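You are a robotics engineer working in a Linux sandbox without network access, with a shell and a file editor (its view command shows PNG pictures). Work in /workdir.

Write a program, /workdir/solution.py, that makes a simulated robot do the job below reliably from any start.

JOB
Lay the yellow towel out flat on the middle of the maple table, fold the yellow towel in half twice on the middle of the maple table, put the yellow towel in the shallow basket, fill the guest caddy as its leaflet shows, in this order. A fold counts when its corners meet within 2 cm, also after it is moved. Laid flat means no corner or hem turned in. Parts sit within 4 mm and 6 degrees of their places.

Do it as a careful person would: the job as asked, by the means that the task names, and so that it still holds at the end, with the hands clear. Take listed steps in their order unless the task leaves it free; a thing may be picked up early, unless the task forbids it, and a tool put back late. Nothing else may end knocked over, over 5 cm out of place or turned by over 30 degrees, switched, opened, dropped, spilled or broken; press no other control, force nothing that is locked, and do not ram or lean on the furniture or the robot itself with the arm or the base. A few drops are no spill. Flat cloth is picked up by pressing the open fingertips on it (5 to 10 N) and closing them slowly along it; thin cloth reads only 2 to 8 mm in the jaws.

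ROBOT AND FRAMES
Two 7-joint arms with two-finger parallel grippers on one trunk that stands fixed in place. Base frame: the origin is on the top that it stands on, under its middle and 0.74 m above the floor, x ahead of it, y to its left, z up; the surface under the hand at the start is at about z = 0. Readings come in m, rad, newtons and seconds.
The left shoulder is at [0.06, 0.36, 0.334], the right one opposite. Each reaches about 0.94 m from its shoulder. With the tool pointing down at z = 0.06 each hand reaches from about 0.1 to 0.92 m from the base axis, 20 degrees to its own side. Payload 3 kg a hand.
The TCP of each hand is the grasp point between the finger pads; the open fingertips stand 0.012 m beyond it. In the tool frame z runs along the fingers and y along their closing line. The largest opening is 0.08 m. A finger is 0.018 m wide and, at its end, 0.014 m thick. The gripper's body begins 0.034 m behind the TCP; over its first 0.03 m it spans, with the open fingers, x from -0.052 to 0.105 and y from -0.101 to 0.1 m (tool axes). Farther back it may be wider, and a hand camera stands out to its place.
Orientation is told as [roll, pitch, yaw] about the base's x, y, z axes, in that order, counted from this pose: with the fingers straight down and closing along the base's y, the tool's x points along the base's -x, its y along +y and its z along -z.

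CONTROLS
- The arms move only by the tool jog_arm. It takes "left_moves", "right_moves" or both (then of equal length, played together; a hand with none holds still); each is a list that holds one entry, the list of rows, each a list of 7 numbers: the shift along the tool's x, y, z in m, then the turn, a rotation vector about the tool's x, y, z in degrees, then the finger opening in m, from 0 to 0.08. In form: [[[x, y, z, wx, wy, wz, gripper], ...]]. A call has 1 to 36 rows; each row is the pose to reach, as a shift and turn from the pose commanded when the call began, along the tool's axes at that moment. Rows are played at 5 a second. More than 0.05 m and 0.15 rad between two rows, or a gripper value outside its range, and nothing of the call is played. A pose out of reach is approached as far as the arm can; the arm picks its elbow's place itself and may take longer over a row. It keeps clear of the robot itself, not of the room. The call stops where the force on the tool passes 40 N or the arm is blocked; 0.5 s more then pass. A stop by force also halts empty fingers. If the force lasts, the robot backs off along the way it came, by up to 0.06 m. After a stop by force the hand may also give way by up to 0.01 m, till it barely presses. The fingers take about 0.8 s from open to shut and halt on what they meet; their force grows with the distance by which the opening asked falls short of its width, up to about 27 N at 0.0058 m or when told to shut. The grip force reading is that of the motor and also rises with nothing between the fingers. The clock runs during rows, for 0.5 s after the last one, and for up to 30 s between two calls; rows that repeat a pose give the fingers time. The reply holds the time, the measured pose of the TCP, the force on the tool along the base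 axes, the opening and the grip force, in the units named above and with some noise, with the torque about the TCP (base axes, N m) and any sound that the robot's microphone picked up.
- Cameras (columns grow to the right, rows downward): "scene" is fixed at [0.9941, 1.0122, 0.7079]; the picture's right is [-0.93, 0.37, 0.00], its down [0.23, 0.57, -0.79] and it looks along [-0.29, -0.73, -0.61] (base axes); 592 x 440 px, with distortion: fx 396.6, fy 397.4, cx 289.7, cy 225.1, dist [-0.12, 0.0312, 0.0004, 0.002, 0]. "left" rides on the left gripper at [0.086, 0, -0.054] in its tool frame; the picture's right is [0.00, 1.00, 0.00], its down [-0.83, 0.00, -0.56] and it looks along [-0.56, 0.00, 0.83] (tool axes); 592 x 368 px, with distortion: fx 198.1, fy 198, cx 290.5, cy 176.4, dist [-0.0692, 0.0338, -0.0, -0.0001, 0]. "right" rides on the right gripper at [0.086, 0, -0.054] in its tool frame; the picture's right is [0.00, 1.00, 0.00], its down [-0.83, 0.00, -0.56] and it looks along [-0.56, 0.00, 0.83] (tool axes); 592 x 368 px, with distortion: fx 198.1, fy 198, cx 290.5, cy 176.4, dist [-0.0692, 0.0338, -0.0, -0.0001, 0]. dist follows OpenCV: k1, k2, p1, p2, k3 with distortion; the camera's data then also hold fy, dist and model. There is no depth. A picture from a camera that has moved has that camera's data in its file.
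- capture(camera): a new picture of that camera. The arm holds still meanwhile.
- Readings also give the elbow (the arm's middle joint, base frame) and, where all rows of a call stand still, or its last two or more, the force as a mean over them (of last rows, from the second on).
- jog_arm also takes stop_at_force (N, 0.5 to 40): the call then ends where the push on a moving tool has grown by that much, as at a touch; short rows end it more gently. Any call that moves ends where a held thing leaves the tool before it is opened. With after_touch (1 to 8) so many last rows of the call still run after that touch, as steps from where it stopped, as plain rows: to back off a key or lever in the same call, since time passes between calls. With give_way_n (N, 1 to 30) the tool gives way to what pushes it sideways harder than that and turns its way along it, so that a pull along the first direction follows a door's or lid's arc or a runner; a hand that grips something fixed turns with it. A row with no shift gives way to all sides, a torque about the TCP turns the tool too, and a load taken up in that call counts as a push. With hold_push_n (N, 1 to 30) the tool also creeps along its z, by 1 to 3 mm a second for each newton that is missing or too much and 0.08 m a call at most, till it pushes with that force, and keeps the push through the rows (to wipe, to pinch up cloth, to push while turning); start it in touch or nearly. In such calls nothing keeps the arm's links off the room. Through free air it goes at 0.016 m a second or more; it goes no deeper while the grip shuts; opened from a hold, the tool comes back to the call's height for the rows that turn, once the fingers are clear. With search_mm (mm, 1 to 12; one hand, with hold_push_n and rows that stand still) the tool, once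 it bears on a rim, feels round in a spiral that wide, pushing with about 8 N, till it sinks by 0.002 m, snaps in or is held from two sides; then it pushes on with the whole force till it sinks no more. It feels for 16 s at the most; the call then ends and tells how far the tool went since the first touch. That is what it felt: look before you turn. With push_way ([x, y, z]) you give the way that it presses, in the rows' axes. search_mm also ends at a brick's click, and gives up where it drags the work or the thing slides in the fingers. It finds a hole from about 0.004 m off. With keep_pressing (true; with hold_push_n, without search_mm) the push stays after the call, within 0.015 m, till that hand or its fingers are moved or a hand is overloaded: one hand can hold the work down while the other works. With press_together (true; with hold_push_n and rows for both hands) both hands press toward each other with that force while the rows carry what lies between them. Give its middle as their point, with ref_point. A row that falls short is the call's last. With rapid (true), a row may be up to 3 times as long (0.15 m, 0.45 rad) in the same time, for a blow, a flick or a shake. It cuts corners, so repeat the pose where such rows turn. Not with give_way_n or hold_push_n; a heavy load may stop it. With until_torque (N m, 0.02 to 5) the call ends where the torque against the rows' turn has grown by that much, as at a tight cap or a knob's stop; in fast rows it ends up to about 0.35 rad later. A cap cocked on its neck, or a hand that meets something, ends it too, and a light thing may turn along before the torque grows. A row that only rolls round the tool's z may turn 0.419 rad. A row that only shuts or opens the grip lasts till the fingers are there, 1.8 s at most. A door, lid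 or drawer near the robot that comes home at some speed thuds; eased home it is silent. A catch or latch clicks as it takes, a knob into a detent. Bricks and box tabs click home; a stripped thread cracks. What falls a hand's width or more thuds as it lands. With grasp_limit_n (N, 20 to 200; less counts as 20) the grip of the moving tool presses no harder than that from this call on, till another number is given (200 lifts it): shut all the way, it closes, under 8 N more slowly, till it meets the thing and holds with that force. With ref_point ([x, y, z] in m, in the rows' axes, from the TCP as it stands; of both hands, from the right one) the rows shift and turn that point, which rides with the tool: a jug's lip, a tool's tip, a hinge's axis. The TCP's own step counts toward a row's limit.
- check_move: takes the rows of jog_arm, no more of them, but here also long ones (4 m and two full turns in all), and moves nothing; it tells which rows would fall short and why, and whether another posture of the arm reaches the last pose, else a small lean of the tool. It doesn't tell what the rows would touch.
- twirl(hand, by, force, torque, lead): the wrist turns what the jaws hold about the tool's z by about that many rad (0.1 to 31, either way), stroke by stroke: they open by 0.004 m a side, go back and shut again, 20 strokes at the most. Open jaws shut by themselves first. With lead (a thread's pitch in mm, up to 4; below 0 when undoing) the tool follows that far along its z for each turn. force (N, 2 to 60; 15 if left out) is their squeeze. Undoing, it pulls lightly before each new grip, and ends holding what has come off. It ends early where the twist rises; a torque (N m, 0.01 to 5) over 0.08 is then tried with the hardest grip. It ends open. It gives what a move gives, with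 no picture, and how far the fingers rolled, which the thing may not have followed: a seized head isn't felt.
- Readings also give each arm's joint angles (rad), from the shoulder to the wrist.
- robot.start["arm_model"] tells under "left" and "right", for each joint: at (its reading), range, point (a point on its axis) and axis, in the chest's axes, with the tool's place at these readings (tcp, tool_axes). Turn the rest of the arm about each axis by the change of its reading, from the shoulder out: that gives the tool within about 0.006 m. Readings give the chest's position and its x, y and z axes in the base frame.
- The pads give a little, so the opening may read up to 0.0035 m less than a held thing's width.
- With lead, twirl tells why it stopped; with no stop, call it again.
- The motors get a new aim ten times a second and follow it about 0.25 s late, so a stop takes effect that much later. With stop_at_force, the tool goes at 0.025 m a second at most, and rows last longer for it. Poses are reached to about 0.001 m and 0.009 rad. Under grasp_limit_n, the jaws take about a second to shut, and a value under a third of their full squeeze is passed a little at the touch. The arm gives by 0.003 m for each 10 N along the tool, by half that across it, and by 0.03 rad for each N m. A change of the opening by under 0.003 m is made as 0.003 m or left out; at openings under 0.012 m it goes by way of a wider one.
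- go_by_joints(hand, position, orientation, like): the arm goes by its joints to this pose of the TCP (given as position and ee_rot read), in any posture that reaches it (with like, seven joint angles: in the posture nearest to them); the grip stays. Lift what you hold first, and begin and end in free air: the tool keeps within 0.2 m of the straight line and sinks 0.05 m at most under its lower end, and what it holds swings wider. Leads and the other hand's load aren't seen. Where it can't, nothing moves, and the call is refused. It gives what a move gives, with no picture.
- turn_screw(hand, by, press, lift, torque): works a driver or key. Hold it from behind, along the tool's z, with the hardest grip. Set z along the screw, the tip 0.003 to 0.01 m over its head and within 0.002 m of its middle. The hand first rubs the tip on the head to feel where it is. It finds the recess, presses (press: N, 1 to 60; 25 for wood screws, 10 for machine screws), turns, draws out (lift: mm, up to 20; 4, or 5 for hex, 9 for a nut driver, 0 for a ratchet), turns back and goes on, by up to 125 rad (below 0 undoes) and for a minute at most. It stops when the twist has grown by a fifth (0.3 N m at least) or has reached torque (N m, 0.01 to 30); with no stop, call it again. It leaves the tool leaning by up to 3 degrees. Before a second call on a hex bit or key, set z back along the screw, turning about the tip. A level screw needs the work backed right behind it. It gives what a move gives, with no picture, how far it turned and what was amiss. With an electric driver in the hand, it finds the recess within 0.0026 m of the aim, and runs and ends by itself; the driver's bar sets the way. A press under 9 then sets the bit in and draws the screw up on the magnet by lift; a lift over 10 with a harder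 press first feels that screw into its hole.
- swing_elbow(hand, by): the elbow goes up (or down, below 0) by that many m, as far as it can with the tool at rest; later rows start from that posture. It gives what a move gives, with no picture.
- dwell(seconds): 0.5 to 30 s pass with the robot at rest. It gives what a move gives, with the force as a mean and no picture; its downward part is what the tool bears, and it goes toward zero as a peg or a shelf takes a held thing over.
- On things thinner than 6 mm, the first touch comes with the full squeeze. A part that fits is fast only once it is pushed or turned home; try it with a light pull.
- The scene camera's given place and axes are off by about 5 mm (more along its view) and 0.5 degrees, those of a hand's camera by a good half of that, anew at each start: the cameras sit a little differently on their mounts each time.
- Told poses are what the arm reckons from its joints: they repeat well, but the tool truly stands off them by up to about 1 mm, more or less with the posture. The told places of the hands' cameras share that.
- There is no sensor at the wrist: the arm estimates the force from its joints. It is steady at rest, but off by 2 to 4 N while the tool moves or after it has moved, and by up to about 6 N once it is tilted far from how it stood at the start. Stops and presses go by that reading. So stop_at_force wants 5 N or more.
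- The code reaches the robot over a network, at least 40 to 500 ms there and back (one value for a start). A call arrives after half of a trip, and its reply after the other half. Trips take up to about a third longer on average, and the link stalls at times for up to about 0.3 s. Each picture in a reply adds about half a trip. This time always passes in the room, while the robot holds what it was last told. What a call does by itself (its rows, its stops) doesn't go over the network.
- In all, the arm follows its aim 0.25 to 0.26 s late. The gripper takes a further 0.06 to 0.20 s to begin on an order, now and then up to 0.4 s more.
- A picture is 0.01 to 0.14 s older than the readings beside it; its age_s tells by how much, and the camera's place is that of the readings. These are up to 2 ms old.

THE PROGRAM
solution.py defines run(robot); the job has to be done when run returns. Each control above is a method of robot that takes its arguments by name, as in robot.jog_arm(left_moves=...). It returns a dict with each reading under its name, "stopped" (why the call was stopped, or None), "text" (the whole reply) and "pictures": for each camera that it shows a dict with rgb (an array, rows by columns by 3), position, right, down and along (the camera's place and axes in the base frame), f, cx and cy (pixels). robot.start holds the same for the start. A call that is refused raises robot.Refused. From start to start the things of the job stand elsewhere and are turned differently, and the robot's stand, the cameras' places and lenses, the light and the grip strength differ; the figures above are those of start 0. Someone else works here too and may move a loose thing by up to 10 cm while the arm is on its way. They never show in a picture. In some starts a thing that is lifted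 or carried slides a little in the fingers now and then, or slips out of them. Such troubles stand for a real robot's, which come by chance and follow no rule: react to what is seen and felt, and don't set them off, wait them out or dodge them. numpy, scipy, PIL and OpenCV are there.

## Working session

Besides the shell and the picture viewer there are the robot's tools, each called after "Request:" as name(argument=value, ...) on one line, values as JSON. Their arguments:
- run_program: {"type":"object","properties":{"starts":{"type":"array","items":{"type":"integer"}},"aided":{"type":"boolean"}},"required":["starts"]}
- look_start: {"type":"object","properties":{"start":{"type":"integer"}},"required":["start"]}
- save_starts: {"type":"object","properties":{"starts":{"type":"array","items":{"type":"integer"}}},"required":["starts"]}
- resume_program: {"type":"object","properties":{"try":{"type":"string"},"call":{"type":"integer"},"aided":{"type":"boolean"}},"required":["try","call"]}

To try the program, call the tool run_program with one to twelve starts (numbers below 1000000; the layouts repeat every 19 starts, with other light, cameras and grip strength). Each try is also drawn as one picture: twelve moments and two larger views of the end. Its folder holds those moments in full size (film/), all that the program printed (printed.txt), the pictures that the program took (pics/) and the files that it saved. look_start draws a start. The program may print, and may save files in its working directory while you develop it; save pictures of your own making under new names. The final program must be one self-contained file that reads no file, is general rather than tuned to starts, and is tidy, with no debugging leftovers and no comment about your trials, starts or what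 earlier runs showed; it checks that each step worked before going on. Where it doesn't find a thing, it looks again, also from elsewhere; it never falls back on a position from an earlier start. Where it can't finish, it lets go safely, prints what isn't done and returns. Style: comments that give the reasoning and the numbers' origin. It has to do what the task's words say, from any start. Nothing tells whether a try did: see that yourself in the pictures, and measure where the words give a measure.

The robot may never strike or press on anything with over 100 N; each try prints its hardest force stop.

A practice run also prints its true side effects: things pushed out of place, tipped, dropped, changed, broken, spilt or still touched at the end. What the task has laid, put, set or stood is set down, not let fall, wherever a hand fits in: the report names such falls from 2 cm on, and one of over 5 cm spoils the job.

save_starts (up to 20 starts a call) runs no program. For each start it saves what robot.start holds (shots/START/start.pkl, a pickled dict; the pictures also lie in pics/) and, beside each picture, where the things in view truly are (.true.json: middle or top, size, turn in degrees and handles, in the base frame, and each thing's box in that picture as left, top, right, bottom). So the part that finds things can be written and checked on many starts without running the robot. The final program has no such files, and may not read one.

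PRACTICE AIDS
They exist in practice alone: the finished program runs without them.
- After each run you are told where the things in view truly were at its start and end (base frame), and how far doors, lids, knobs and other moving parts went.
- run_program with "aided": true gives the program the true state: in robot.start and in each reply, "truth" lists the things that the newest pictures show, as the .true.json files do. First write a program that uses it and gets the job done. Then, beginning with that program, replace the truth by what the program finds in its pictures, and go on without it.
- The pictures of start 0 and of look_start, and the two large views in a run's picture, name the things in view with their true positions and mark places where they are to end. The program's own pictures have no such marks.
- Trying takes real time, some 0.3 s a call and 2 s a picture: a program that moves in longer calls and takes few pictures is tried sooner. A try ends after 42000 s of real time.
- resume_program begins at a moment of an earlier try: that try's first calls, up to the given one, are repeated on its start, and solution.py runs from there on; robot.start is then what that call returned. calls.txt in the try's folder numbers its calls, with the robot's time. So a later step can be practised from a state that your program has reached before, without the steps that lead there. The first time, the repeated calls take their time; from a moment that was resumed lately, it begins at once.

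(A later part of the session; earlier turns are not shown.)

View /workdir/v/tub.png

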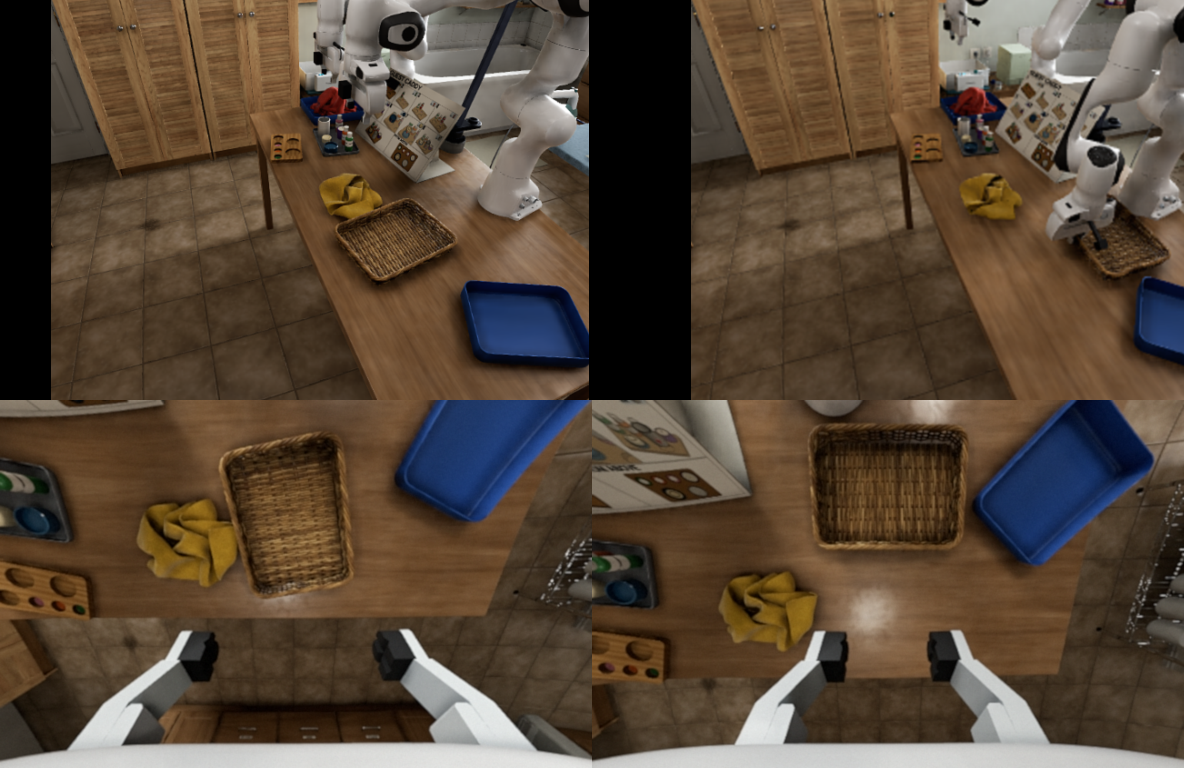

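```bash
cd /workdir; ls; wc -l src/*; cat src/5_towel.py
```

```text
build.py
dev
pics
runs
shots
solution.py
src
start0
v
  289 src/1_core.py
  448 src/2_vision.py
   57 src/3_common.py
  168 src/4_room.py
  501 src/5_towel.py
  289 src/6_caddy.py
   37 src/7_job.py
 1789 total

# ------------------------------------------------------------------------------ the towel

# A pinch: the jaws' opening, the TCP's height with the fingertips on the cloth, the push.
Pinch = namedtuple("Pinch", "opening z push")
CORNER = Pinch(0.046, 0.018, 8)
# By layers: the thicker the stack, the more has to be gathered to lift its lowest layer.
STACK = {1: Pinch(0.05, 0.018, 8), 2: Pinch(0.056, 0.023, 9), 4: Pinch(WIDE, 0.032, 10)}
# By layers: how the hanging stack is drawn in, as x from the table's edge, z, the hands' roll
# and their common sway.  It is 3 cm thick at its foot, and all of that has to clear the edge at
# first.  A bend at the fingers shears the layers, so they roll as far as the table allows; the
# sway keeps the nearer arm's wrist from going straight.
DRAW_IN = {1: ((0.033, 0.151, 30, 0), (-0.032, 0.042, 25, 0), (-0.092, 0.034, 15, 0), (-0.21, 0.028, 10, 0)),
           2: ((0.033, 0.083, 30, 0), (-0.032, 0.042, 25, 5), (-0.092, 0.036, 23, 11), (-0.15, 0.034, 21, 11))}
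LEDGE = 0.0195  # how far a layer may stick out from under the top one: the job allows 2 cm
PULL = {LEFT: -90, RIGHT: 90}  # the bearing of the cloth from each hand when both hold it


def pinch_spot(outline, tip, closing, deeper):
    """The place nearest to a tip at which both fingertips stand wholly on the cloth, or
    evenly astride it where it is too narrow for that."""
    spots = Sheet(tip, (0.07, 0.07), 0.003).xy.reshape(-1, 2)
    spots = spots[np.linalg.norm(spots - tip, axis=1) < 0.048 + 1.4 * deeper]
    pad = way(closing) * (CORNER.opening / 2 + 0.007)
    lack = sum(np.maximum(need + deeper - depth_in(outline, spots + shift), 0) ** 2
               for shift, need in ((-pad, 0.01), (0, 0.016), (pad, 0.01)))
    return spots[np.argmin(np.linalg.norm(spots - tip, axis=1) + lack / 0.002)]


def back_to_back(middle, z, span, angle=90, lean=10, roll=0):
    """Poses of both hands, the left at this bearing from the right.  They lean apart so that
    their bodies have room; roll swings the fingers towards the table's front edge."""
    half, (left, right) = way(angle) * span / 2, np.broadcast_to(lean, 2)
    return {LEFT: Pose(at(middle + half, z), pointing(angle - 180, -left, roll)),
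            RIGHT: Pose(at(middle - half, z), pointing(angle, -right, -roll))}


class Towel:
    """Spreads, folds and stows the towel."""

    def __init__(self, robot, room):
        self.robot, self.room = robot, room
        self.misses = 0  # pinches in a row that lifted nothing; each changes the next a little
        self.done = 0  # how many of its steps are done
        self.box = None  # the rectangle that the towel should fill now
        self.ledge = 0.0  # how far the top layer was last seen to fall short of those below
        self.crease = None  # the side of the basket to which the last crease points
        tray, caddy = (box.corners()[:, 1].max() for box in (room.tray, room.caddy))
        # Lying flat it keeps 2 cm from the front edge, and as far from tray and caddy as the
        # right arm's reach to its middle allows.
        self.middle = np.array([room.edge - 0.157, min(max(tray + 0.26, caddy + 0.245), 0.32)])
        self.y_wide = max(self.middle[1], caddy + 0.265)  # for its diagonal
        # The right hand's y in the folds: clear of tray and caddy, and within its reach.
        self.y_fold = max(min(max(tray + 0.12, caddy + 0.06), 0.155), caddy + 0.04)
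        note('towel plan', self.middle, self.y_wide, self.y_fold)  #DBG

    # ---- hands

    def together(self, steps, **options):
        return self.robot.move({hand: [step[hand] for step in steps] for hand in steps[0]}, **options)

    def holds(self, hand):
        return self.robot.grip[hand] == 0 and self.robot.width(hand) > 0.002

    def aside(self):
        """The right hand's place while the left one works."""
        return Pose(np.array([0.52, self.middle[1] - 0.45, 0.3]), pointing(30), CORNER.opening)

    def pinch(self, poses, kind, ahead=(0, 0)):
        """Presses the open fingertips on the cloth and closes them along it.  If a way ahead
        is given, the hands draw back so that their rear fingers stay where they are."""
        robot = self.robot
        for hand, pose in poses.items():
            robot.travel({hand: Pose(pose.point + UP * 0.1, pose.axes, kind.opening)})
        self.together([{hand: Pose(pose.point + UP * 0.02) for hand, pose in poses.items()}], step=0.03)
        self.together([poses], step=0.005, stop_at_force=12)
        opening, wait = kind.opening, 4
        for _ in range(4):  # cloth that slips under the fingers stops the call; they close on
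            grips = [opening] * wait + list(np.linspace(opening, 0, 2 + int(opening / 0.007))[1:])
            backs = [at(ahead, 0) * min(opening - grip, max(opening - 0.02, 0)) / 2 for grip in grips]
            if not robot.play({h: [Pose(robot.point(h) - back, robot.axes(h), grip) for back, grip in zip(backs, grips)]
                               for h in poses}, hold_push_n=kind.push):
                break
            opening, wait = max(map(robot.width, poses)), 0
        note(' pinched', 'm%d' % self.misses, *[np.r_[robot.point(h) * 1000, robot.width(h) * 1000, robot.yaw(h)] for h in poses])  #DBG
        if not all(map(self.holds, poses)):
            self.let_go(poses)
            raise Trouble("a pinch came up empty")

    def unpinch(self, hands, kind, ahead=(0, 0)):
        """Opening under pressure undoes a pinch.  If a way ahead is given, first the front
        fingers move and then the rear ones, which strokes the pleat out to both sides."""
        robot, rows, half = self.robot, {}, kind.opening / 2
        for hand in hands:
            point, axes, shut = robot.point(hand), robot.axes(hand), robot.width(hand)
            grips = np.r_[np.linspace(shut + 0.003, kind.opening, 9), kind.opening]
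            rows[hand] = [Pose(point, axes, 0.0)] * 4 + [
                Pose(point + at(ahead, 0) * (half - shut - abs(grip - half)) / 2, axes, grip) for grip in grips]
        robot.play(rows, hold_push_n=kind.push)
        self.lift(hands, 0.09)

    def pick_up(self, poses, by):
        self.misses += 1
        self.pinch(poses, CORNER)
        try:
            self.lift(poses, by)
        except Trouble:  # what a hand still holds goes back to where it lay
            self.together([{hand: Pose(pose.point + UP * 0.01) for hand, pose in poses.items()}], step=0.03)
            self.let_go(poses)
            raise
        self.misses = 0

    def lift(self, hands, by):
        self.together([{hand: Pose(self.robot.point(hand) + UP * by) for hand in hands}], step=0.03)

    def let_go(self, hands, stroke=()):
        """Opens the fingers, takes them through the poses of a stroke, if any, and lifts them."""
        robot = self.robot
        self.together([{hand: Pose(None, None, CORNER.opening) for hand in hands}], rest=1)
        if stroke:
            self.together(stroke, step=0.015)
        self.together([{h: Pose(at(robot.point(h), max(robot.point(h)[2], 0.13))) for h in hands}], step=0.03)

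    def set_down(self):
        """After a mishap: what the hands still hold is brought down over the free space.  If
        it slips on the way, the hands are looked over anew; if they are stuck, they open."""
        try:
            persist(self.empty_hands, lambda: None)
        except Trouble:
            self.together([{hand: Pose(None, None, CORNER.opening) for hand in HANDS}], rest=1)

    def empty_hands(self):
        robot = self.robot
        for hand in HANDS:
            if robot.point(hand)[2] < 0.05 or robot.grip[hand] == 0 and not self.holds(hand):
                self.let_go([hand])
        full = [hand for hand in HANDS if self.holds(hand)]
        if len(full) == 1:
            idle = other(full[0])
            robot.go(idle, Pose(at(robot.point(idle), max(robot.point(idle)[2], 0.2))))
            robot.travel({idle: parked(idle)})
        if full:
            free = self.middle if len(full) == 2 else [self.middle[0], self.y_fold + 0.09]
            shift = free - np.mean([robot.point(hand)[:2] for hand in full], axis=0)
            path = [{h: at(robot.point(h)[:2] + shift + [x, 0], z) for h in full} for x, z in ((0.03, 0.3), (-0.03, 0.06))]
            self.together([{h: Pose(p, robot.arm[h].leaned(p, robot.axes(h))) for h, p in step.items()} for step in path],
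                          step=0.03)
            self.let_go(full)

    def look(self, xy=None, z=0.005, yaw=0):
        """A picture of the work space, or of a place, and the towel's outline in it."""
        def finder(picture):
            outline = find_outline(picture, z)
            return None if outline is None else (picture, outline)
        robot, xy = self.robot, self.middle if xy is None else xy
        eye = np.array([xy[0], max(xy[1], -0.02)]) - 0.03 * way(yaw)  # the left arm's reach
        robot.travel({RIGHT: self.aside(), LEFT: overhead(eye, 0.38, yaw, 15, None)})
        seen = finder(robot.look(LEFT)) or search(robot, LEFT, finder, "towel", xy - [0.1, 0], 0.5)
        report(robot, 'look', seen[1])  #DBG
        return seen

    def measure(self, xy, z, yaw=0):
        """The towel's rectangle, its flaw and the pictures.  In views from opposite sides the
        errors of the camera's mounting and of the assumed height cancel."""
        pictures, outlines = zip(*(self.look(xy, z, yaw - turn) for turn in (0, 180)))
        boxes, flaws = zip(*map(fit_cloth, outlines))
        return Box(*(np.mean(values, axis=0) for values in zip(*boxes))), np.mean(flaws), pictures

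    # ---- spreading

    def corner_grip(self, hand, outline, tip, inward, skew, both):
        """A pose for pinching a tip, with the closing line about skew off the inward way,
        and the hand's yaw once it pulls against the other.  The fingers may lean about their
        closing line only, or one of them would miss the cloth."""
        robot, options = self.robot, []
        for closing in bearing(inward) + skew + np.array([0, 30, -30, 60, -60, 90]):
            xy = pinch_spot(outline, tip, closing, 0.004 * (self.misses % 4))
            centre, later = robot.mid_yaw(hand, xy), robot.mid_yaw(hand, self.middle - 0.18 * way(PULL[hand]))
            for side, tilt in product((-90, 90), (0, -10, 10, -20, 20)):
                yaw = nearest(closing + side, centre)
                held = nearest(yaw + PULL[hand] - bearing(inward), later)
                pose = Pose(at(xy, CORNER.z), pointing(yaw, tilt), CORNER.opening)
                if (max(abs(yaw - centre), abs(held - later)) < 148 and (abs(held - yaw) < 150 or not both)
                        and robot.arm[hand].stretch(*pose[:2]) < 0.695 and self.room.clearance(pose) > 0.004):
                    options.append((abs(tilt) + 0.08 * abs(held + 0.1 * PULL[hand]), Pose(*pose[:2]), held))
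            if options:
                return min(options, key=lambda option: option[0])[1:]
        return None

    def pinch_tip(self, hand, outline, tips):
        """Takes the first of these tips that it can and returns the hand's yaw for pulling.
        Closing across the tip, both fingers meet cloth of the same thickness; a corner that
        lies quite flat may only give in to the next try, along a hem."""
        grips = (self.corner_grip(hand, outline, tip.xy, sum(tip.sides), 90 + 45 * self.misses, hand == RIGHT)
                 for tip in tips)
        pose, yaw = next(filter(None, grips), (None, None))
        if pose is None:
            raise Trouble("no tip of the towel is within reach")
        self.pick_up({hand: pose}, 0.13)
        return yaw

    def dangle(self, point, yaw):
        """The left hand's pose with the towel hanging from it, as near this yaw as it can."""
        centre = self.robot.mid_yaw(LEFT, np.array(point))
        return self.robot.reach(LEFT, point, np.clip(yaw, centre - 145, centre + 145))

    def hang(self, yaw):
        """Lets the towel hang from the left hand and returns how long it hangs, seen from
        the side by the right hand."""
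        robot, top = self.robot, at(self.middle - [0.03, 0.2], 0.57)
        robot.travel({LEFT: self.dangle(top, yaw), RIGHT: overhead(top[:2] - [0, 0.33], 0.3, 90, -35, None)})
        robot.call("dwell", seconds=0.5)
        picture = robot.look(RIGHT)
        mask = towel_mask(picture)
        if mask is None or not self.holds(LEFT):
            raise Trouble("the towel does not hang from the hand")
        rays = picture.rays(np.argwhere(mask)[:, ::-1])
        heights = picture.eye[2] + rays[:, 2] * (top[1] - picture.eye[1]) / np.maximum(rays[:, 1], 0.1)
        return float(np.clip(top[2] - np.percentile(heights, 0.1), 0.28, 0.52))

    def trail(self, length, yaw):
        """Draws the hanging towel to the left, so that its lowest tip trails on the table."""
        robot, (x, y) = self.robot, self.middle
        path = (x - 0.03, y - 0.2, length + 0.035), (x - 0.02, y + 0.08, length - 0.1), (x - 0.02, y + 0.2, max(length - 0.22, 0.08))
        robot.move({LEFT: [self.dangle(point, yaw) for point in path], RIGHT: [Pose(None), self.aside(), Pose(None)]},
                   step=0.04)

    def trailing_tips(self, outline):
        end = outline[np.argmin(outline[:, 1])]
        tips = sorted(find_tips(outline), key=lambda tip: tip.xy[1] + 0.006 * tip.flaw)
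        return [tip for tip in tips if tip.xy[1] < end[1] + 0.03] + [Tip(end, [way(45), way(135)], 9)]

    def catch_trailing_tip(self):
        robot = self.robot
        robot.travel({RIGHT: robot.reach(RIGHT, at(self.middle - [0.01, 0.13], 0.23), 30)})
        outline = find_outline(robot.look(RIGHT))
        if outline is None:
            raise Trouble("the trailing towel is not to be seen")
        report(robot, 'trailed', outline)  #DBG
        return self.pinch_tip(RIGHT, outline, self.trailing_tips(outline)[:1])

    def abreast(self, yaws, y, span, path):
        """Poses of two hands that hold the towel by an edge along y, for each (x, z)."""
        return [{hand: self.robot.reach(hand, (x, y - way(PULL[hand])[1] * span / 2, z), yaws[hand])
                 for hand in HANDS} for x, z in path]

    def stretch(self, yaws, y, slack, most):
        """Holds the towel up and draws the hands apart until it is taut; returns the span."""
        self.together(self.abreast(yaws, y, slack, [(0.5, 0.32)]))
        self.together(self.abreast(yaws, y, most, [(0.5, 0.32)]), step=0.01, stop_at_force=5)
        span = np.linalg.norm(self.robot.point(LEFT) - self.robot.point(RIGHT))
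        note(' taut', slack, span, most, *map(self.robot.width, HANDS))  #DBG
        if not all(map(self.holds, HANDS)):
            raise Trouble("the towel slid out of the fingers")
        return span

    def lay_diagonal(self, outline):
        """Whatever point the towel hangs by, a corner is lowest; hanging by a corner, the
        opposite one is.  Stretched between these two and laid down, it shows the other two
        corners as two flaps."""
        robot, x = self.robot, self.room.edge
        tips = sorted(find_tips(outline), key=lambda tip: tip.flaw)
        tips = tips[self.misses // 3:] + tips + self.trailing_tips(outline)
        for _ in range(5):
            yaw = self.pinch_tip(LEFT, outline, tips)
            length = self.hang(yaw)
            note(' hangs', length)  #DBG
            self.trail(length, yaw)
            if length > 0.425:  # the diagonal is 0.497, less what the pinch takes
                break
            robot.go(LEFT, robot.reach(LEFT, at(self.middle + [-0.02, 0.18], 0.07), yaw))
            self.let_go([LEFT])
            _, outline = self.look()
            tips = self.trailing_tips(outline)
        else:
            raise Trouble("no corner of the towel was caught")
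        yaws = {LEFT: yaw, RIGHT: persist(self.catch_trailing_tip, lambda: None, 4)}
        span = self.stretch(yaws, self.y_wide, length - 0.11, length) - 0.025
        self.together(self.abreast(yaws, self.y_wide, span, [(x - 0.32, 0.26), (x - 0.22, 0.18), (x - 0.11, 0.08), (x - 0.075, 0.03)]),
                      step=0.035)
        self.let_go(HANDS)

    def long_hem(self, picture, outline):
        """Grips for the two ends of a long hem that nothing lies on and whether it is the
        near hem, or None.  The fingers close along the hem, for a pleat across the pull
        holds best."""
        hems = []
        for tip, side in product(find_tips(outline), (0, 1)):
            if tip.flaw < 1.3:
                points, clear = trace_hem(picture, tip, side)
                length = np.linalg.norm(points[-1] - points[0])
                if length > 0.3 and clear > 0.85:
                    ends = min(t.flaw + 40 * np.linalg.norm(t.xy - points[-1]) for t in find_tips(outline))
                    cost = tip.flaw + min(ends, 3) + 20 * abs(length - 0.405) - 10 * clear + 2 * points[:, 0].mean()
                    hems.append((cost, points, tip.sides[1 - side]))
        for cost, points, to_cloth in sorted(hems, key=lambda hem: hem[0]):
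            right, left = points[[0, -1]] if points[0, 1] < points[-1, 1] else points[[-1, 0]]
            grips = {LEFT: self.corner_grip(LEFT, outline, left, right - left, 0, True),
                     RIGHT: self.corner_grip(RIGHT, outline, right, left - right, 0, True)}
            note(' hem', cost, right, left, bool(grips[LEFT]), bool(grips[RIGHT]))  #DBG
            if all(grips.values()):
                return grips, to_cloth @ way(bearing(left - right) - 90) > 0
        return None

    def lay_by_hem(self, grips, last):
        """Lifts the towel by a long hem, so that it falls open, and lays it down.  The hem
        that was not held comes out straight, so a first lay leaves that one on the near side.
        The last lay draws the towel in over the table's edge, by the near hem only: the far
        one would end turned in."""
        x, y = self.room.edge, self.middle[1]
        self.pick_up({hand: grip[0] for hand, grip in grips.items()}, 0.1)
        span = np.linalg.norm(self.robot.point(LEFT) - self.robot.point(RIGHT))
        yaws = {hand: grip[1] for hand, grip in grips.items()}
        span = self.stretch(yaws, y, min(span - 0.04, 0.3), 0.39) - 0.012
        if last:
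            near = self.middle[0] - TOWEL_HALF[1] + 0.015
            path = [(x + 0.025, 0.22), (near + 0.04, 0.045), (near, 0.022)]
            # The right hand ends beside the bottles, and turns if it has less than 1 cm there.
            yaws[RIGHT] += max((0, 15, -15, 30, -30), key=lambda turn: min(0.01, self.room.clearance(
                self.robot.reach(RIGHT, (near, y - span / 2, 0.022), yaws[RIGHT] + turn, CORNER.opening))))
            self.together(self.abreast(yaws, y, span, [(x + 0.035, 0.31)]), rest=6)  # till it stops swinging
        else:
            # A whole hem spans 0.31.  With less, a flap may fall ahead and must not pass the edge.
            end = x - (0.055 if span > 0.295 else 0.1)
            path = [(x - 0.33, 0.3), (x - 0.31, 0.26), (end - 0.03, 0.04), (end, 0.025)]
        self.together(self.abreast(yaws, y, span, path), step=0.03)
        self.let_go(HANDS)

    def lies_flat(self, outline):
        """Rounded corners alone make a flaw of up to 14 mm, one that is tucked in makes more."""
        box, flaw = fit_cloth(outline)
        return (share_open(outline) > 0.93 and flaw < 0.0155 and (box.half > TOWEL_HALF - [0.011, 0.006]).all()
                and abs(box.angle - 90) < 10 and np.linalg.norm(box.middle - self.middle) < 0.035)

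    def spread(self):
        """Lays the towel anew, again and again, until it is seen to lie flat in its place."""
        before = 0.0  # how open it lay before the last lay by a hem
        for lays in range(24):
            try:
                picture, outline = self.look()
                if lays and self.lies_flat(outline):
                    return
                share = share_open(outline)
                hem = self.misses < 4 and (share > 0.8 or share > before + 0.08) and self.long_hem(picture, outline)
                if hem:
                    grips, near = hem
                    note(' by hem', share, near)  #DBG
                    self.lay_by_hem(grips, near and share > 0.72)
                else:
                    self.lay_diagonal(outline)
                before = share if hem else 0.0
            except MISHAPS as trouble:
                tell(trouble)
                self.set_down()
        raise Trouble("the towel would not lie flat")

    # ---- folding

    def inspect(self, layers):
        """Measures the towel and checks it against the rectangle that it should fill.  Halves
        that miss each other by 2 cm make that 1 cm too wide or crooked."""
        z = layers * LAYER - 0.003
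        box, flaw, pictures = self.measure(self.box.middle, z)
        note('check', layers, (box.half - self.box.half) * 2000, flaw * 1000, box.middle, box.angle, 'ledge', layers > 1 and ledge(pictures, box, 0, z) * 1000)  #DBG
        flaws, sizes = {1: (0.018, 0.009), 2: (0.012, 0.005), 4: (0.015, 0.0045)}[layers]
        self.ledge = ledge(pictures, box, 0, z) if layers == 4 else 0.0
        if flaw > flaws or self.ledge > LEDGE or not (np.abs(box.half - self.box.half) < sizes).all():
            raise Trouble("the towel's corners do not meet" if layers > 1 else "the towel is not flat")
        return box

    def fold(self, layers):
        """Lifts the towel by its middle line, so that the halves hang evenly side by side.
        Turned, and drawn in over the table's edge, they stay straight and together; the new
        crease ends as the near side."""
        robot, edge, kind = self.robot, self.room.edge, STACK[layers]
        # After a miss, more cloth is gathered, and harder.
        kind = kind._replace(opening=kind.opening + 0.012 * min(self.misses, 2), push=kind.push + min(self.misses, 1))
        box = self.inspect(layers)
        length, span = box.half[0], 2 * box.half[1] - 0.04
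        lean = 10 if layers == 1 else 21  # one behind the other, the wrists need 0.3 between them
        side = 1 if self.middle[1] > 0 else -1  # the nearer arm takes the far end of the line
        # The bend at the fingers draws the lowest layer in by about its thickness.  So the half
        # that ends below gets 2.5 mm more, and the first fold is set 5 mm askew towards the side
        # that the second will take to the bottom.
        angle = nearest(box.angle + 90, 90 - 90 * side, 180) - (0.7 * side if layers == 1 else 0)
        line, high, y = box.middle + 0.0025 * way(angle - 90), length + 0.028, self.y_fold + span / 2
        self.misses += 1
        self.pinch(back_to_back(line, kind.z, span, angle, lean), kind)
        # Two layers doubled read 8 to 11 mm in the jaws, one alone 4 to 7.5 mm.
        if layers == 2 and min(map(robot.width, HANDS)) < 0.0078:
            self.unpinch(HANDS, kind)
            raise Trouble("a layer of the towel was left behind")
        self.together([back_to_back(line, high, span, angle, lean)], step=0.03)
        note('  lifted', *map(robot.width, HANDS))  #DBG
        self.misses, path = 0, DRAW_IN[layers]
        self.together([back_to_back(line + t * ([0.6, y] - line), high, span, angle + t * (90 - angle), lean)
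                       for t in np.arange(1, 7) / 6] + [back_to_back([edge + path[0][0], y], high, span, roll=30)], rest=3)
        self.together([back_to_back([edge + x, y], z, span, 90, (10 + side * sway, 10 - side * sway), roll)
                       for x, z, roll, sway in path], step=0.025)
        note('  laid', *map(robot.width, HANDS))  #DBG
        # A stroke lays over the pleats that stand at the ends of the first crease.  The hands
        # come upright for it, or their bodies would meet the waiting basket.
        stroke = [back_to_back([edge + path[-1][0] - back, y], 0.033, span) for back in (0.015, 0.045)]
        self.let_go(HANDS, stroke if layers == 1 else ())
        half = np.array([box.half[1], length / 2])
        self.box = Box(np.array([edge + path[-1][0] - 0.02 + half[1], y]), 90, half)
        self.ends, self.order = 90 - angle, None  #DBG

    # ---- stowing

    def stow(self):
        """Both hands pinch all four layers next to the last crease, where they are tied to
        each other, and draw the towel in over the basket's far rim.  Held at both ends it
        stays straight, and the rim makes its loose edges trail."""
        robot, kind = self.robot, STACK[4]
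        box, basket = self.inspect(4), self.room.basket
        # The right hand leans only as its reach needs, for that takes its wrist towards the leaflet.
        right = np.interp(self.room.y_mid, [0.08, 0.33], [2, 20])
        lean = max(24 - right, 10), right
        span, aim = 2 * box.half[0] - 0.05, nearest(basket.angle, 90, 180)
        line = box.middle + (box.half[1] - kind.opening / 2 - 0.007) * way(box.angle + 90)
        stack(self, 'start', box.angle + 90)  #DBG
        # Round the last crease the outer layer loses about 2 cm, partly at the top and partly at
        # the bottom.  A finger that moves on the loose side shifts that loss towards the top, so
        # it only does where the top is still flush.
        ahead = way(box.angle + 90) if self.ledge > 0.005 else (0, 0)
        self.pinch(back_to_back(line, kind.z, span, box.angle, lean), kind, ahead)
        stack(self, 'pinch', box.angle + 90)  #DBG
        low = max(robot.point(hand)[2] for hand in HANDS) + BASKET_FLOOR + 0.002

        def over(*path):
            return [back_to_back(basket.middle + u * way(aim - 90), z, span, aim, lean) for u, z in path]
        self.together([back_to_back(line, 0.15, span, box.angle, lean)], step=0.025)
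        stack(self, 'hang ', box.angle + 90)  #DBG
        self.together(over((0.16, 0.15), (0.12, 0.12)), step=0.03)
        self.together(over((0.06, 0.085), (0.025, 0.06), (0, low + 0.01), (-0.033, low + 0.008)), step=0.014)
        self.together(over((-0.033, low)), step=0.004)
        stack(self, 'down ', aim + 90)  #DBG
        if not all(map(self.holds, HANDS)):
            raise Trouble("the towel slid out of the fingers")
        self.unpinch(HANDS, kind, way(aim + 90))
        stack(self, 'open ', aim + 90); self.ends0 = self.ends - basket.angle  #DBG
        self.box, self.crease = box, aim + 90 - basket.angle

    def pat(self, box, aim):
        """Presses down the pleat that the pinch has left beside the crease."""
        robot, spot = self.robot, box.middle + (box.half[1] - 0.045) * way(aim)
        robot.travel({LEFT: Pose(at(spot, 0.1), pointing(nearest(aim, robot.mid_yaw(LEFT, spot), 180)), WIDE)})
        robot.go(LEFT, Pose(at(spot, 0.06)))
        robot.go(LEFT, Pose(at(spot, 0.036)), step=0.005, stop_at_force=8)
        self.lift([LEFT], 0.08)
        stack(self, 'pat  ', aim)  #DBG

    def check_stowed(self):
        """The towel must have its old length, and no layer may stick out.  What is left of the
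        pleat may take 35 mm of its width; that does not move the corners."""
        basket, z = self.room.find_basket_again(), BASKET_FLOOR + 4 * LAYER - 0.003
        self.ends = self.ends0 + self.room.basket.angle  #DBG
        for pats in range(3):
            box, flaw, pictures = self.measure(basket.middle, z, 25)
            aim = nearest(box.angle + 90, basket.angle + self.crease, 180)
            longer, wider = 2 * (box.half - self.box.half)
            note('smooth', (box.half - self.box.half) * 2000, flaw * 1000, (box.middle - basket.middle) * 1000, 'ledge', ledge(pictures, box, aim + 180, z) * 1000)  #DBG
            if wider > -0.015 or pats == 2:
                break
            self.pat(box, aim)
        if abs(longer) > 0.014 or not -0.035 < wider < 0.014 or ledge(pictures, box, aim + 180, z) > LEDGE:
            raise Trouble("the towel's corners no longer meet")
        if basket.gap(box.corners()).max() > -0.008:
            raise Trouble("the towel does not lie within the basket")

    def take_out(self):
        """Brings the towel back to the table if any of it lies in the basket."""
        basket = self.room.find_basket_again()
        _, outline = self.look(basket.middle, 0.02)
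        spots = basket.place(Sheet(np.zeros(2), (0.08, 0.07), 0.01).xy.reshape(-1, 2))
        depths = depth_in(outline, spots)
        if depths.max() > -0.01:
            spot = spots[depths.argmax()]
            yaw = nearest(basket.angle + 90, self.robot.mid_yaw(LEFT, spot), 180)
            self.pinch({LEFT: Pose(at(spot, 0.04), pointing(yaw))}, STACK[4])
            self.lift([LEFT], 0.25)
            self.set_down()

    def run(self):
        """One go at the towel's three steps.  After a mishap that leaves the towel as it was,
        only that step is repeated."""
        if self.done >= 2:
            self.take_out()
            self.room.clear()
        self.done = 0
        self.spread()
        self.box, self.done, self.misses = Box(self.middle, 90, TOWEL_HALF - [0.004, 0]), 1, 0
        for layers in (1, 2):
            persist(lambda layers=layers: self.fold(layers), self.set_down)
        self.box, self.done = persist(lambda: self.inspect(4), self.set_down, 2), 2
        self.room.offer_basket(self.box)
        persist(self.stow, self.set_down)
        self.room.return_basket()
        persist(self.check_stowed, self.set_down, 2)
        self.done = 3
```

```bash
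cd /workdir; cat src/3_common.py src/4_room.py src/7_job.py
```

```text
# ------------------------------------------------------------------------------ looking round

def other(hand):
    return LEFT if hand == RIGHT else RIGHT


def parked(hand):
    """A pose on the hand's own side, above everything and out of the other's way."""
    return Pose(np.array([0.42, 0.52 if hand == LEFT else -0.52, 0.33]), pointing(0))


def hand_underside(opening):
    """Points of the faces of the hand that come down on things, in the tool frame."""
    jaw = opening / 2
    faces = [(-0.02, 0.02, 0, 0.102, 0.034), (-0.03, 0.03, 0, 0.102, 0.08),  # body
             (-0.053, -0.03, 0, 0.018, 0.043), (0.075, 0.11, 0, 0.02, 0.048),  # plug, camera
             (0.03, 0.075, 0, 0.02, 0.062),  # the camera's stalk
             (-0.01, 0.01, jaw, jaw + 0.014, -0.012), (-0.01, 0.01, jaw, jaw + 0.026, 0.012)]
    half = np.array([(x, y, -height) for x0, x1, y0, y1, height in faces
                     for x in np.linspace(x0, x1, 4) for y in np.linspace(y0, y1, 2 + int((y1 - y0) / 0.01))])
    return np.vstack([half, half * [1, -1, 1]])


def search(robot, hand, finder, name, xy, height, tilt=15):
    """Looks for a thing from above a place, and then from places round it."""
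    for shift, yaw in ((0, 0), 0), ((0.05, -0.13), 20), ((0.05, 0.13), -20), ((-0.08, 0), 0):
        robot.travel({hand: overhead(np.add(xy, shift), height, yaw, tilt, None)})
        found = finder(robot.look(hand))
        if found is not None:
            return found
    raise Trouble(f"the {name} is not to be seen")


def retreat(robot):
    """Takes both hands straight up and then to their own sides."""
    for hand in HANDS:
        robot.go(hand, Pose(at(robot.point(hand), max(robot.point(hand)[2], 0.22))))
    for hand in sorted(HANDS, key=lambda h: np.linalg.norm(robot.point(h) - parked(h).point)):
        robot.travel({hand: parked(hand)})


def tell(trouble):
    print(f"Trouble: {trouble}.")
    note(f"Trouble: {trouble}.", '' if isinstance(trouble, Trouble) else __import__('traceback').format_exc())  #DBG


def persist(step, recover, tries=3):
    """Runs a step until it works, making the robot safe after each failure."""
    for left in reversed(range(tries)):
        try:
            return step()
        except MISHAPS as trouble:
            tell(trouble)
            recover()
            if not left:
                raise

# ------------------------------------------------------------------------------ making room

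# A wall that the fingers straddle to slide a thing: its middle and the hand's yaw in the
# thing's frame, the TCP's height, the wall's thickness and the jaws' opening.
Handle = namedtuple("Handle", "xy yaw z thickness opening")
BASKET_HANDLES = [Handle(np.array([x, y]), 0, 0.038, 0.013, 0.04)
                  for x in (0, -0.05, 0.05) for y in (-0.1115, 0.1115)]
CADDY_HANDLE = Handle(np.array([-0.0045, -0.027]), 90, 0.02, 0.029, 0.046)  # between dish and cup


def between(start, goal, bulge=(0, 0, 0)):
    """A smooth way from one pose of a thing to another; halfway it is off by bulge."""
    t = np.linspace(0, 1, 17)[:, None]
    ends = [np.r_[box.middle, box.angle] for box in (start, goal)]
    states = ends[0] + t * (ends[1] - ends[0]) + 4 * t * (1 - t) * np.array(bulge)
    return [Box(state[:2], state[2], start.half) for state in states]


def stands_at(box, goal):
    return np.linalg.norm(box.middle - goal.middle) < 0.02 and abs(nearest(box.angle - goal.angle, 0)) < 7


class Room:
    """Where things stand.  The gap between basket and caddy is narrower than the towel is
    long, so the basket is slid back for a while, and the caddy aside if need be."""

    def __init__(self, robot):
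        self.robot = robot
        self.homes = {}  # where things stood before the robot first moved them
        robot.travel({RIGHT: parked(RIGHT)})
        heap = search(robot, LEFT, find_outline, "towel", (0.48, 0.2), 0.45)
        self.y_mid = (heap[:, 1].min() + heap[:, 1].max()) / 2 - 0.01  # it was dropped in the middle
        self.basket = self.see_basket((0.51, self.y_mid + 0.26))
        self.edge = find_front_edge(robot.look(LEFT)) + 0.004  # the bevel makes it read short
        robot.travel({LEFT: overhead((0.43, self.y_mid + 0.42), 0.42, 0, 24)})
        base = robot.arm[LEFT].shoulder[:2] + 0.09 * circle(24)
        self.fixed = np.vstack([find_tub(robot.look(LEFT)), base])
        self.tray = search(robot, RIGHT, find_tray, "tray", (0.48, self.y_mid - 0.32), 0.42)
        self.caddy = self.see_caddy()
        note('room', self.y_mid, self.edge, self.basket[:2], self.tray[:2], self.caddy[:2], self.fixed[:-24].min(0), self.fixed[:-24].max(0))  #DBG

    def see_basket(self, xy):
        return search(self.robot, LEFT, find_basket, "basket", (max(xy[0] - 0.03, 0.36), xy[1]), 0.45, 22 if xy[0] < 0.4 else 15)

    def see_caddy(self):
        return search(self.robot, RIGHT, lambda picture: find_caddy(picture, RECESSED), "caddy",
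                      (0.5, self.y_mid - 0.32), 0.42)

    def parking_places(self):
        """The basket's poses across the table, turned either way, as far back as there is room."""
        boxes = [Box(np.array([x, self.y_mid + dy]), 90.0, self.basket.half)
                 for x in np.arange(0.221, 0.4, 0.005) for dy in np.arange(0.34, 0.19, -0.02)]
        box = next((box for box in boxes if box.gap(self.fixed).min() > 0.012), None)
        if box is None:
            raise Trouble("there is no place for the basket to wait")
        return [box._replace(angle=nearest(90, self.basket.angle + turn, 180)) for turn in (-45, 45)]

    def plan(self, goals, cloth):
        """The way and the handle that keep basket and fingers clearest of fixed things and,
        counting less, of the cloth.  Close to its base the arm would fold up."""
        shoulder, options = self.robot.arm[LEFT].shoulder[:2], []
        bulges = product(np.arange(-0.09, 0.1, 0.03), np.arange(-0.06, 0.07, 0.03), range(-40, 41, 20))
        for goal, bulge in product(goals, bulges):
            path = between(self.basket, goal, bulge)
            hard, soft = (np.minimum([box.gap(points).min() for box in path], 0.015) for points in (self.fixed, cloth))
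            merit = 3 * hard.min() + hard.mean() + soft.mean() - np.abs(bulge) @ [0.01, 0.01, 2e-5]
            options.append((merit, path))
        choices = []
        for (merit, path), handle in product(sorted(options, key=lambda o: -o[0])[:120], BASKET_HANDLES):
            spots = np.array([box.place(handle.xy) for box in path])
            outer = [box.place(handle.xy * [1, 1.25]) for box in (path[0], path[-1])]
            finger = min(np.linalg.norm(np.vstack([self.fixed, cloth]) - spot, axis=1).min() for spot in outer)
            folded = max(0.34 - np.linalg.norm(spots - shoulder, axis=1).min(), 0)
            choices.append((merit + min(finger, 0.03) - folded - 0.05 * abs(handle.xy[0]), path, handle))
        return max(choices, key=lambda c: c[0])[1:]

    def slide(self, name, path, handle):
        """The left hand slides a thing along the table, so that it cannot fall.  Returns the
        pose of the path to which it got."""
        robot, half = self.robot, path[len(path) // 2]
        yaw = nearest(half.angle + handle.yaw, robot.mid_yaw(LEFT, half.place(handle.xy)), 180) - half.angle
        poses = [Pose(at(box.place(handle.xy), handle.z), pointing(box.angle + yaw)) for box in path]
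        robot.travel({RIGHT: parked(RIGHT)})
        robot.travel({LEFT: Pose(at(poses[0].point, 0.16), poses[0].axes, handle.opening)})
        try:
            robot.go(LEFT, Pose(poses[0].point + UP * 0.03), step=0.03)
            if robot.go(LEFT, poses[0], step=0.005, stop_at_force=10):
                raise Trouble(f"a finger landed on the {name}")
            robot.go(LEFT, Pose(None, None, 0.0), rest=3)
            note('slide grip', robot.width(LEFT), robot.force(LEFT))  #DBG
            if abs(robot.width(LEFT) - handle.thickness) > 0.007:
                raise Trouble(f"the fingers missed the wall of the {name}")
            self.homes.setdefault(name, path[0])
            robot.go(LEFT, *poses[1:], step=0.025)
        except Trouble as trouble:
            tell(trouble)
        robot.go(LEFT, Pose(None, None, handle.opening), rest=2)
        robot.go(LEFT, Pose(at(robot.point(LEFT), 0.16)))
        return min(path, key=lambda box: np.linalg.norm(box.place(handle.xy) - robot.point(LEFT)[:2]))

    def find_basket_again(self):
        """Both ends of the basket look alike, so its angle is carried on from look to look."""
        seen = self.see_basket(self.basket.middle)
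        self.basket = seen._replace(angle=nearest(seen.angle, self.basket.angle, 180))
        return self.basket

    def shift_basket(self, goals, cloth):
        """Looks and slides until the basket stands at one of these poses."""
        for _ in range(5):
            self.find_basket_again()
            note('basket now', self.basket[:2], goals[0][:2], self.robot.now['time'])  #DBG
            if any(stands_at(self.basket, goal) for goal in goals):
                return
            self.basket = self.slide("basket", *self.plan(goals, cloth))
        raise Trouble("the basket cannot be slid to its place")

    def shift_caddy(self, choose_goal):
        """Likewise for the caddy, whose goal may depend on where it is found."""
        for _ in range(5):
            self.robot.travel({LEFT: parked(LEFT)})
            self.caddy = self.see_caddy()
            goal = choose_goal(self.caddy)
            note('caddy now', self.caddy[:2], goal[:2])  #DBG
            if stands_at(self.caddy, goal):
                return
            goal = goal._replace(angle=nearest(goal.angle, self.caddy.angle))
            self.slide("caddy", between(self.caddy, goal)[::4], CADDY_HANDLE)
        raise Trouble("the caddy cannot be slid to its place")

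    def clear(self):
        """Makes room for the towel.  The right hand works no farther left than y = 0.16,
        so the caddy has to end well short of that."""
        def out_of_the_way(caddy):
            reach = caddy.corners()[:, 1].max()
            return caddy._replace(middle=caddy.middle - [0, reach - 0.05]) if reach > 0.085 else caddy
        heap = search(self.robot, LEFT, find_outline, "towel", (0.52, self.y_mid), 0.4)
        self.shift_basket(self.parking_places(), heap[::5])
        if not stands_at(self.caddy, out_of_the_way(self.caddy)):
            self.shift_caddy(out_of_the_way)

    def offer_basket(self, towel):
        """Slides the basket to where both hands reach it, just behind the folded towel.  Set
        askew, it is nearer to the right arm and less close under the left one.  It keeps as
        far from the leaflet, which the right wrist has to pass, as that arm's reach allows."""
        angle, spare = 65, np.interp(self.y_mid, [0.18, 0.33], [0.06, 0])
        leaflet = np.array([self.tray.corners()[:, 0].min(), self.y_mid])  # its left front corner at the most
        local = [leaflet @ way(angle) + BASKET_HALF[0] + spare,
                 (towel.corners() @ way(angle + 90)).max() + BASKET_HALF[1] + 0.02]
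        goal = Box(spin(angle) @ local, nearest(angle, self.basket.angle, 180), self.basket.half)
        self.shift_basket([goal], towel.outline())

    def return_basket(self):
        if "basket" in self.homes:
            self.shift_basket([self.homes["basket"]], self.fixed)

    def return_caddy(self):
        if "caddy" in self.homes:
            self.shift_caddy(lambda _: self.homes["caddy"])

    def clearance(self, pose):
        """How far a hand in this pose stays from the basket, the caddy, the tray and the
        bottles in its back row."""
        points = pose.point + hand_underside(pose.grip) @ pose.axes.T
        back = self.tray.middle - 0.039 * way(nearest(self.tray.angle + 90, 0, 180))
        things = ((self.basket, BASKET_RIM), (self.caddy, CADDY_TOP), (self.tray, 0.026),
                  (Box(back, self.tray.angle, np.array([0.095, 0.017])), 0.084))
        return min(np.maximum(box.gap(points[:, :2]), points[:, 2] - top).min() for box, top in things)

# ------------------------------------------------------------------------------ the job

STEPS = "lay the towel out flat", "fold it twice", "put it in the basket", "fill the guest caddy"


def give_up(robot, room, towel):
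    """Leaves the room as tidy as it can; one part that fails does not hold up the next."""
    steps = [towel.set_down] if towel and towel.done < 3 else []
    if room:
        steps += [lambda: retreat(robot), room.return_caddy, room.return_basket]
    for step in steps:
        try:
            step()
        except MISHAPS as trouble:
            tell(trouble)


def run(link):
    robot = Robot(link)
    room = towel = None
    try:
        room = persist(lambda: Room(robot), lambda: retreat(robot))
        persist(room.clear, lambda: retreat(robot))
        towel = Towel(robot, room)
        persist(towel.run, towel.set_down, 6)
        persist(room.return_caddy, lambda: retreat(robot))
        Filling(robot, room.y_mid).run()
        print("Done: the towel lies folded in the basket and the caddy is filled.")
    except MISHAPS as trouble:
        print(f"Giving up, as {trouble}.  Not done: {'; '.join(STEPS[towel.done if towel else 0:])}.")
        give_up(robot, room, towel)
    report(robot, 'END')  #DBG
    try:
        retreat(robot)
    except Trouble as trouble:
        tell(trouble)
```

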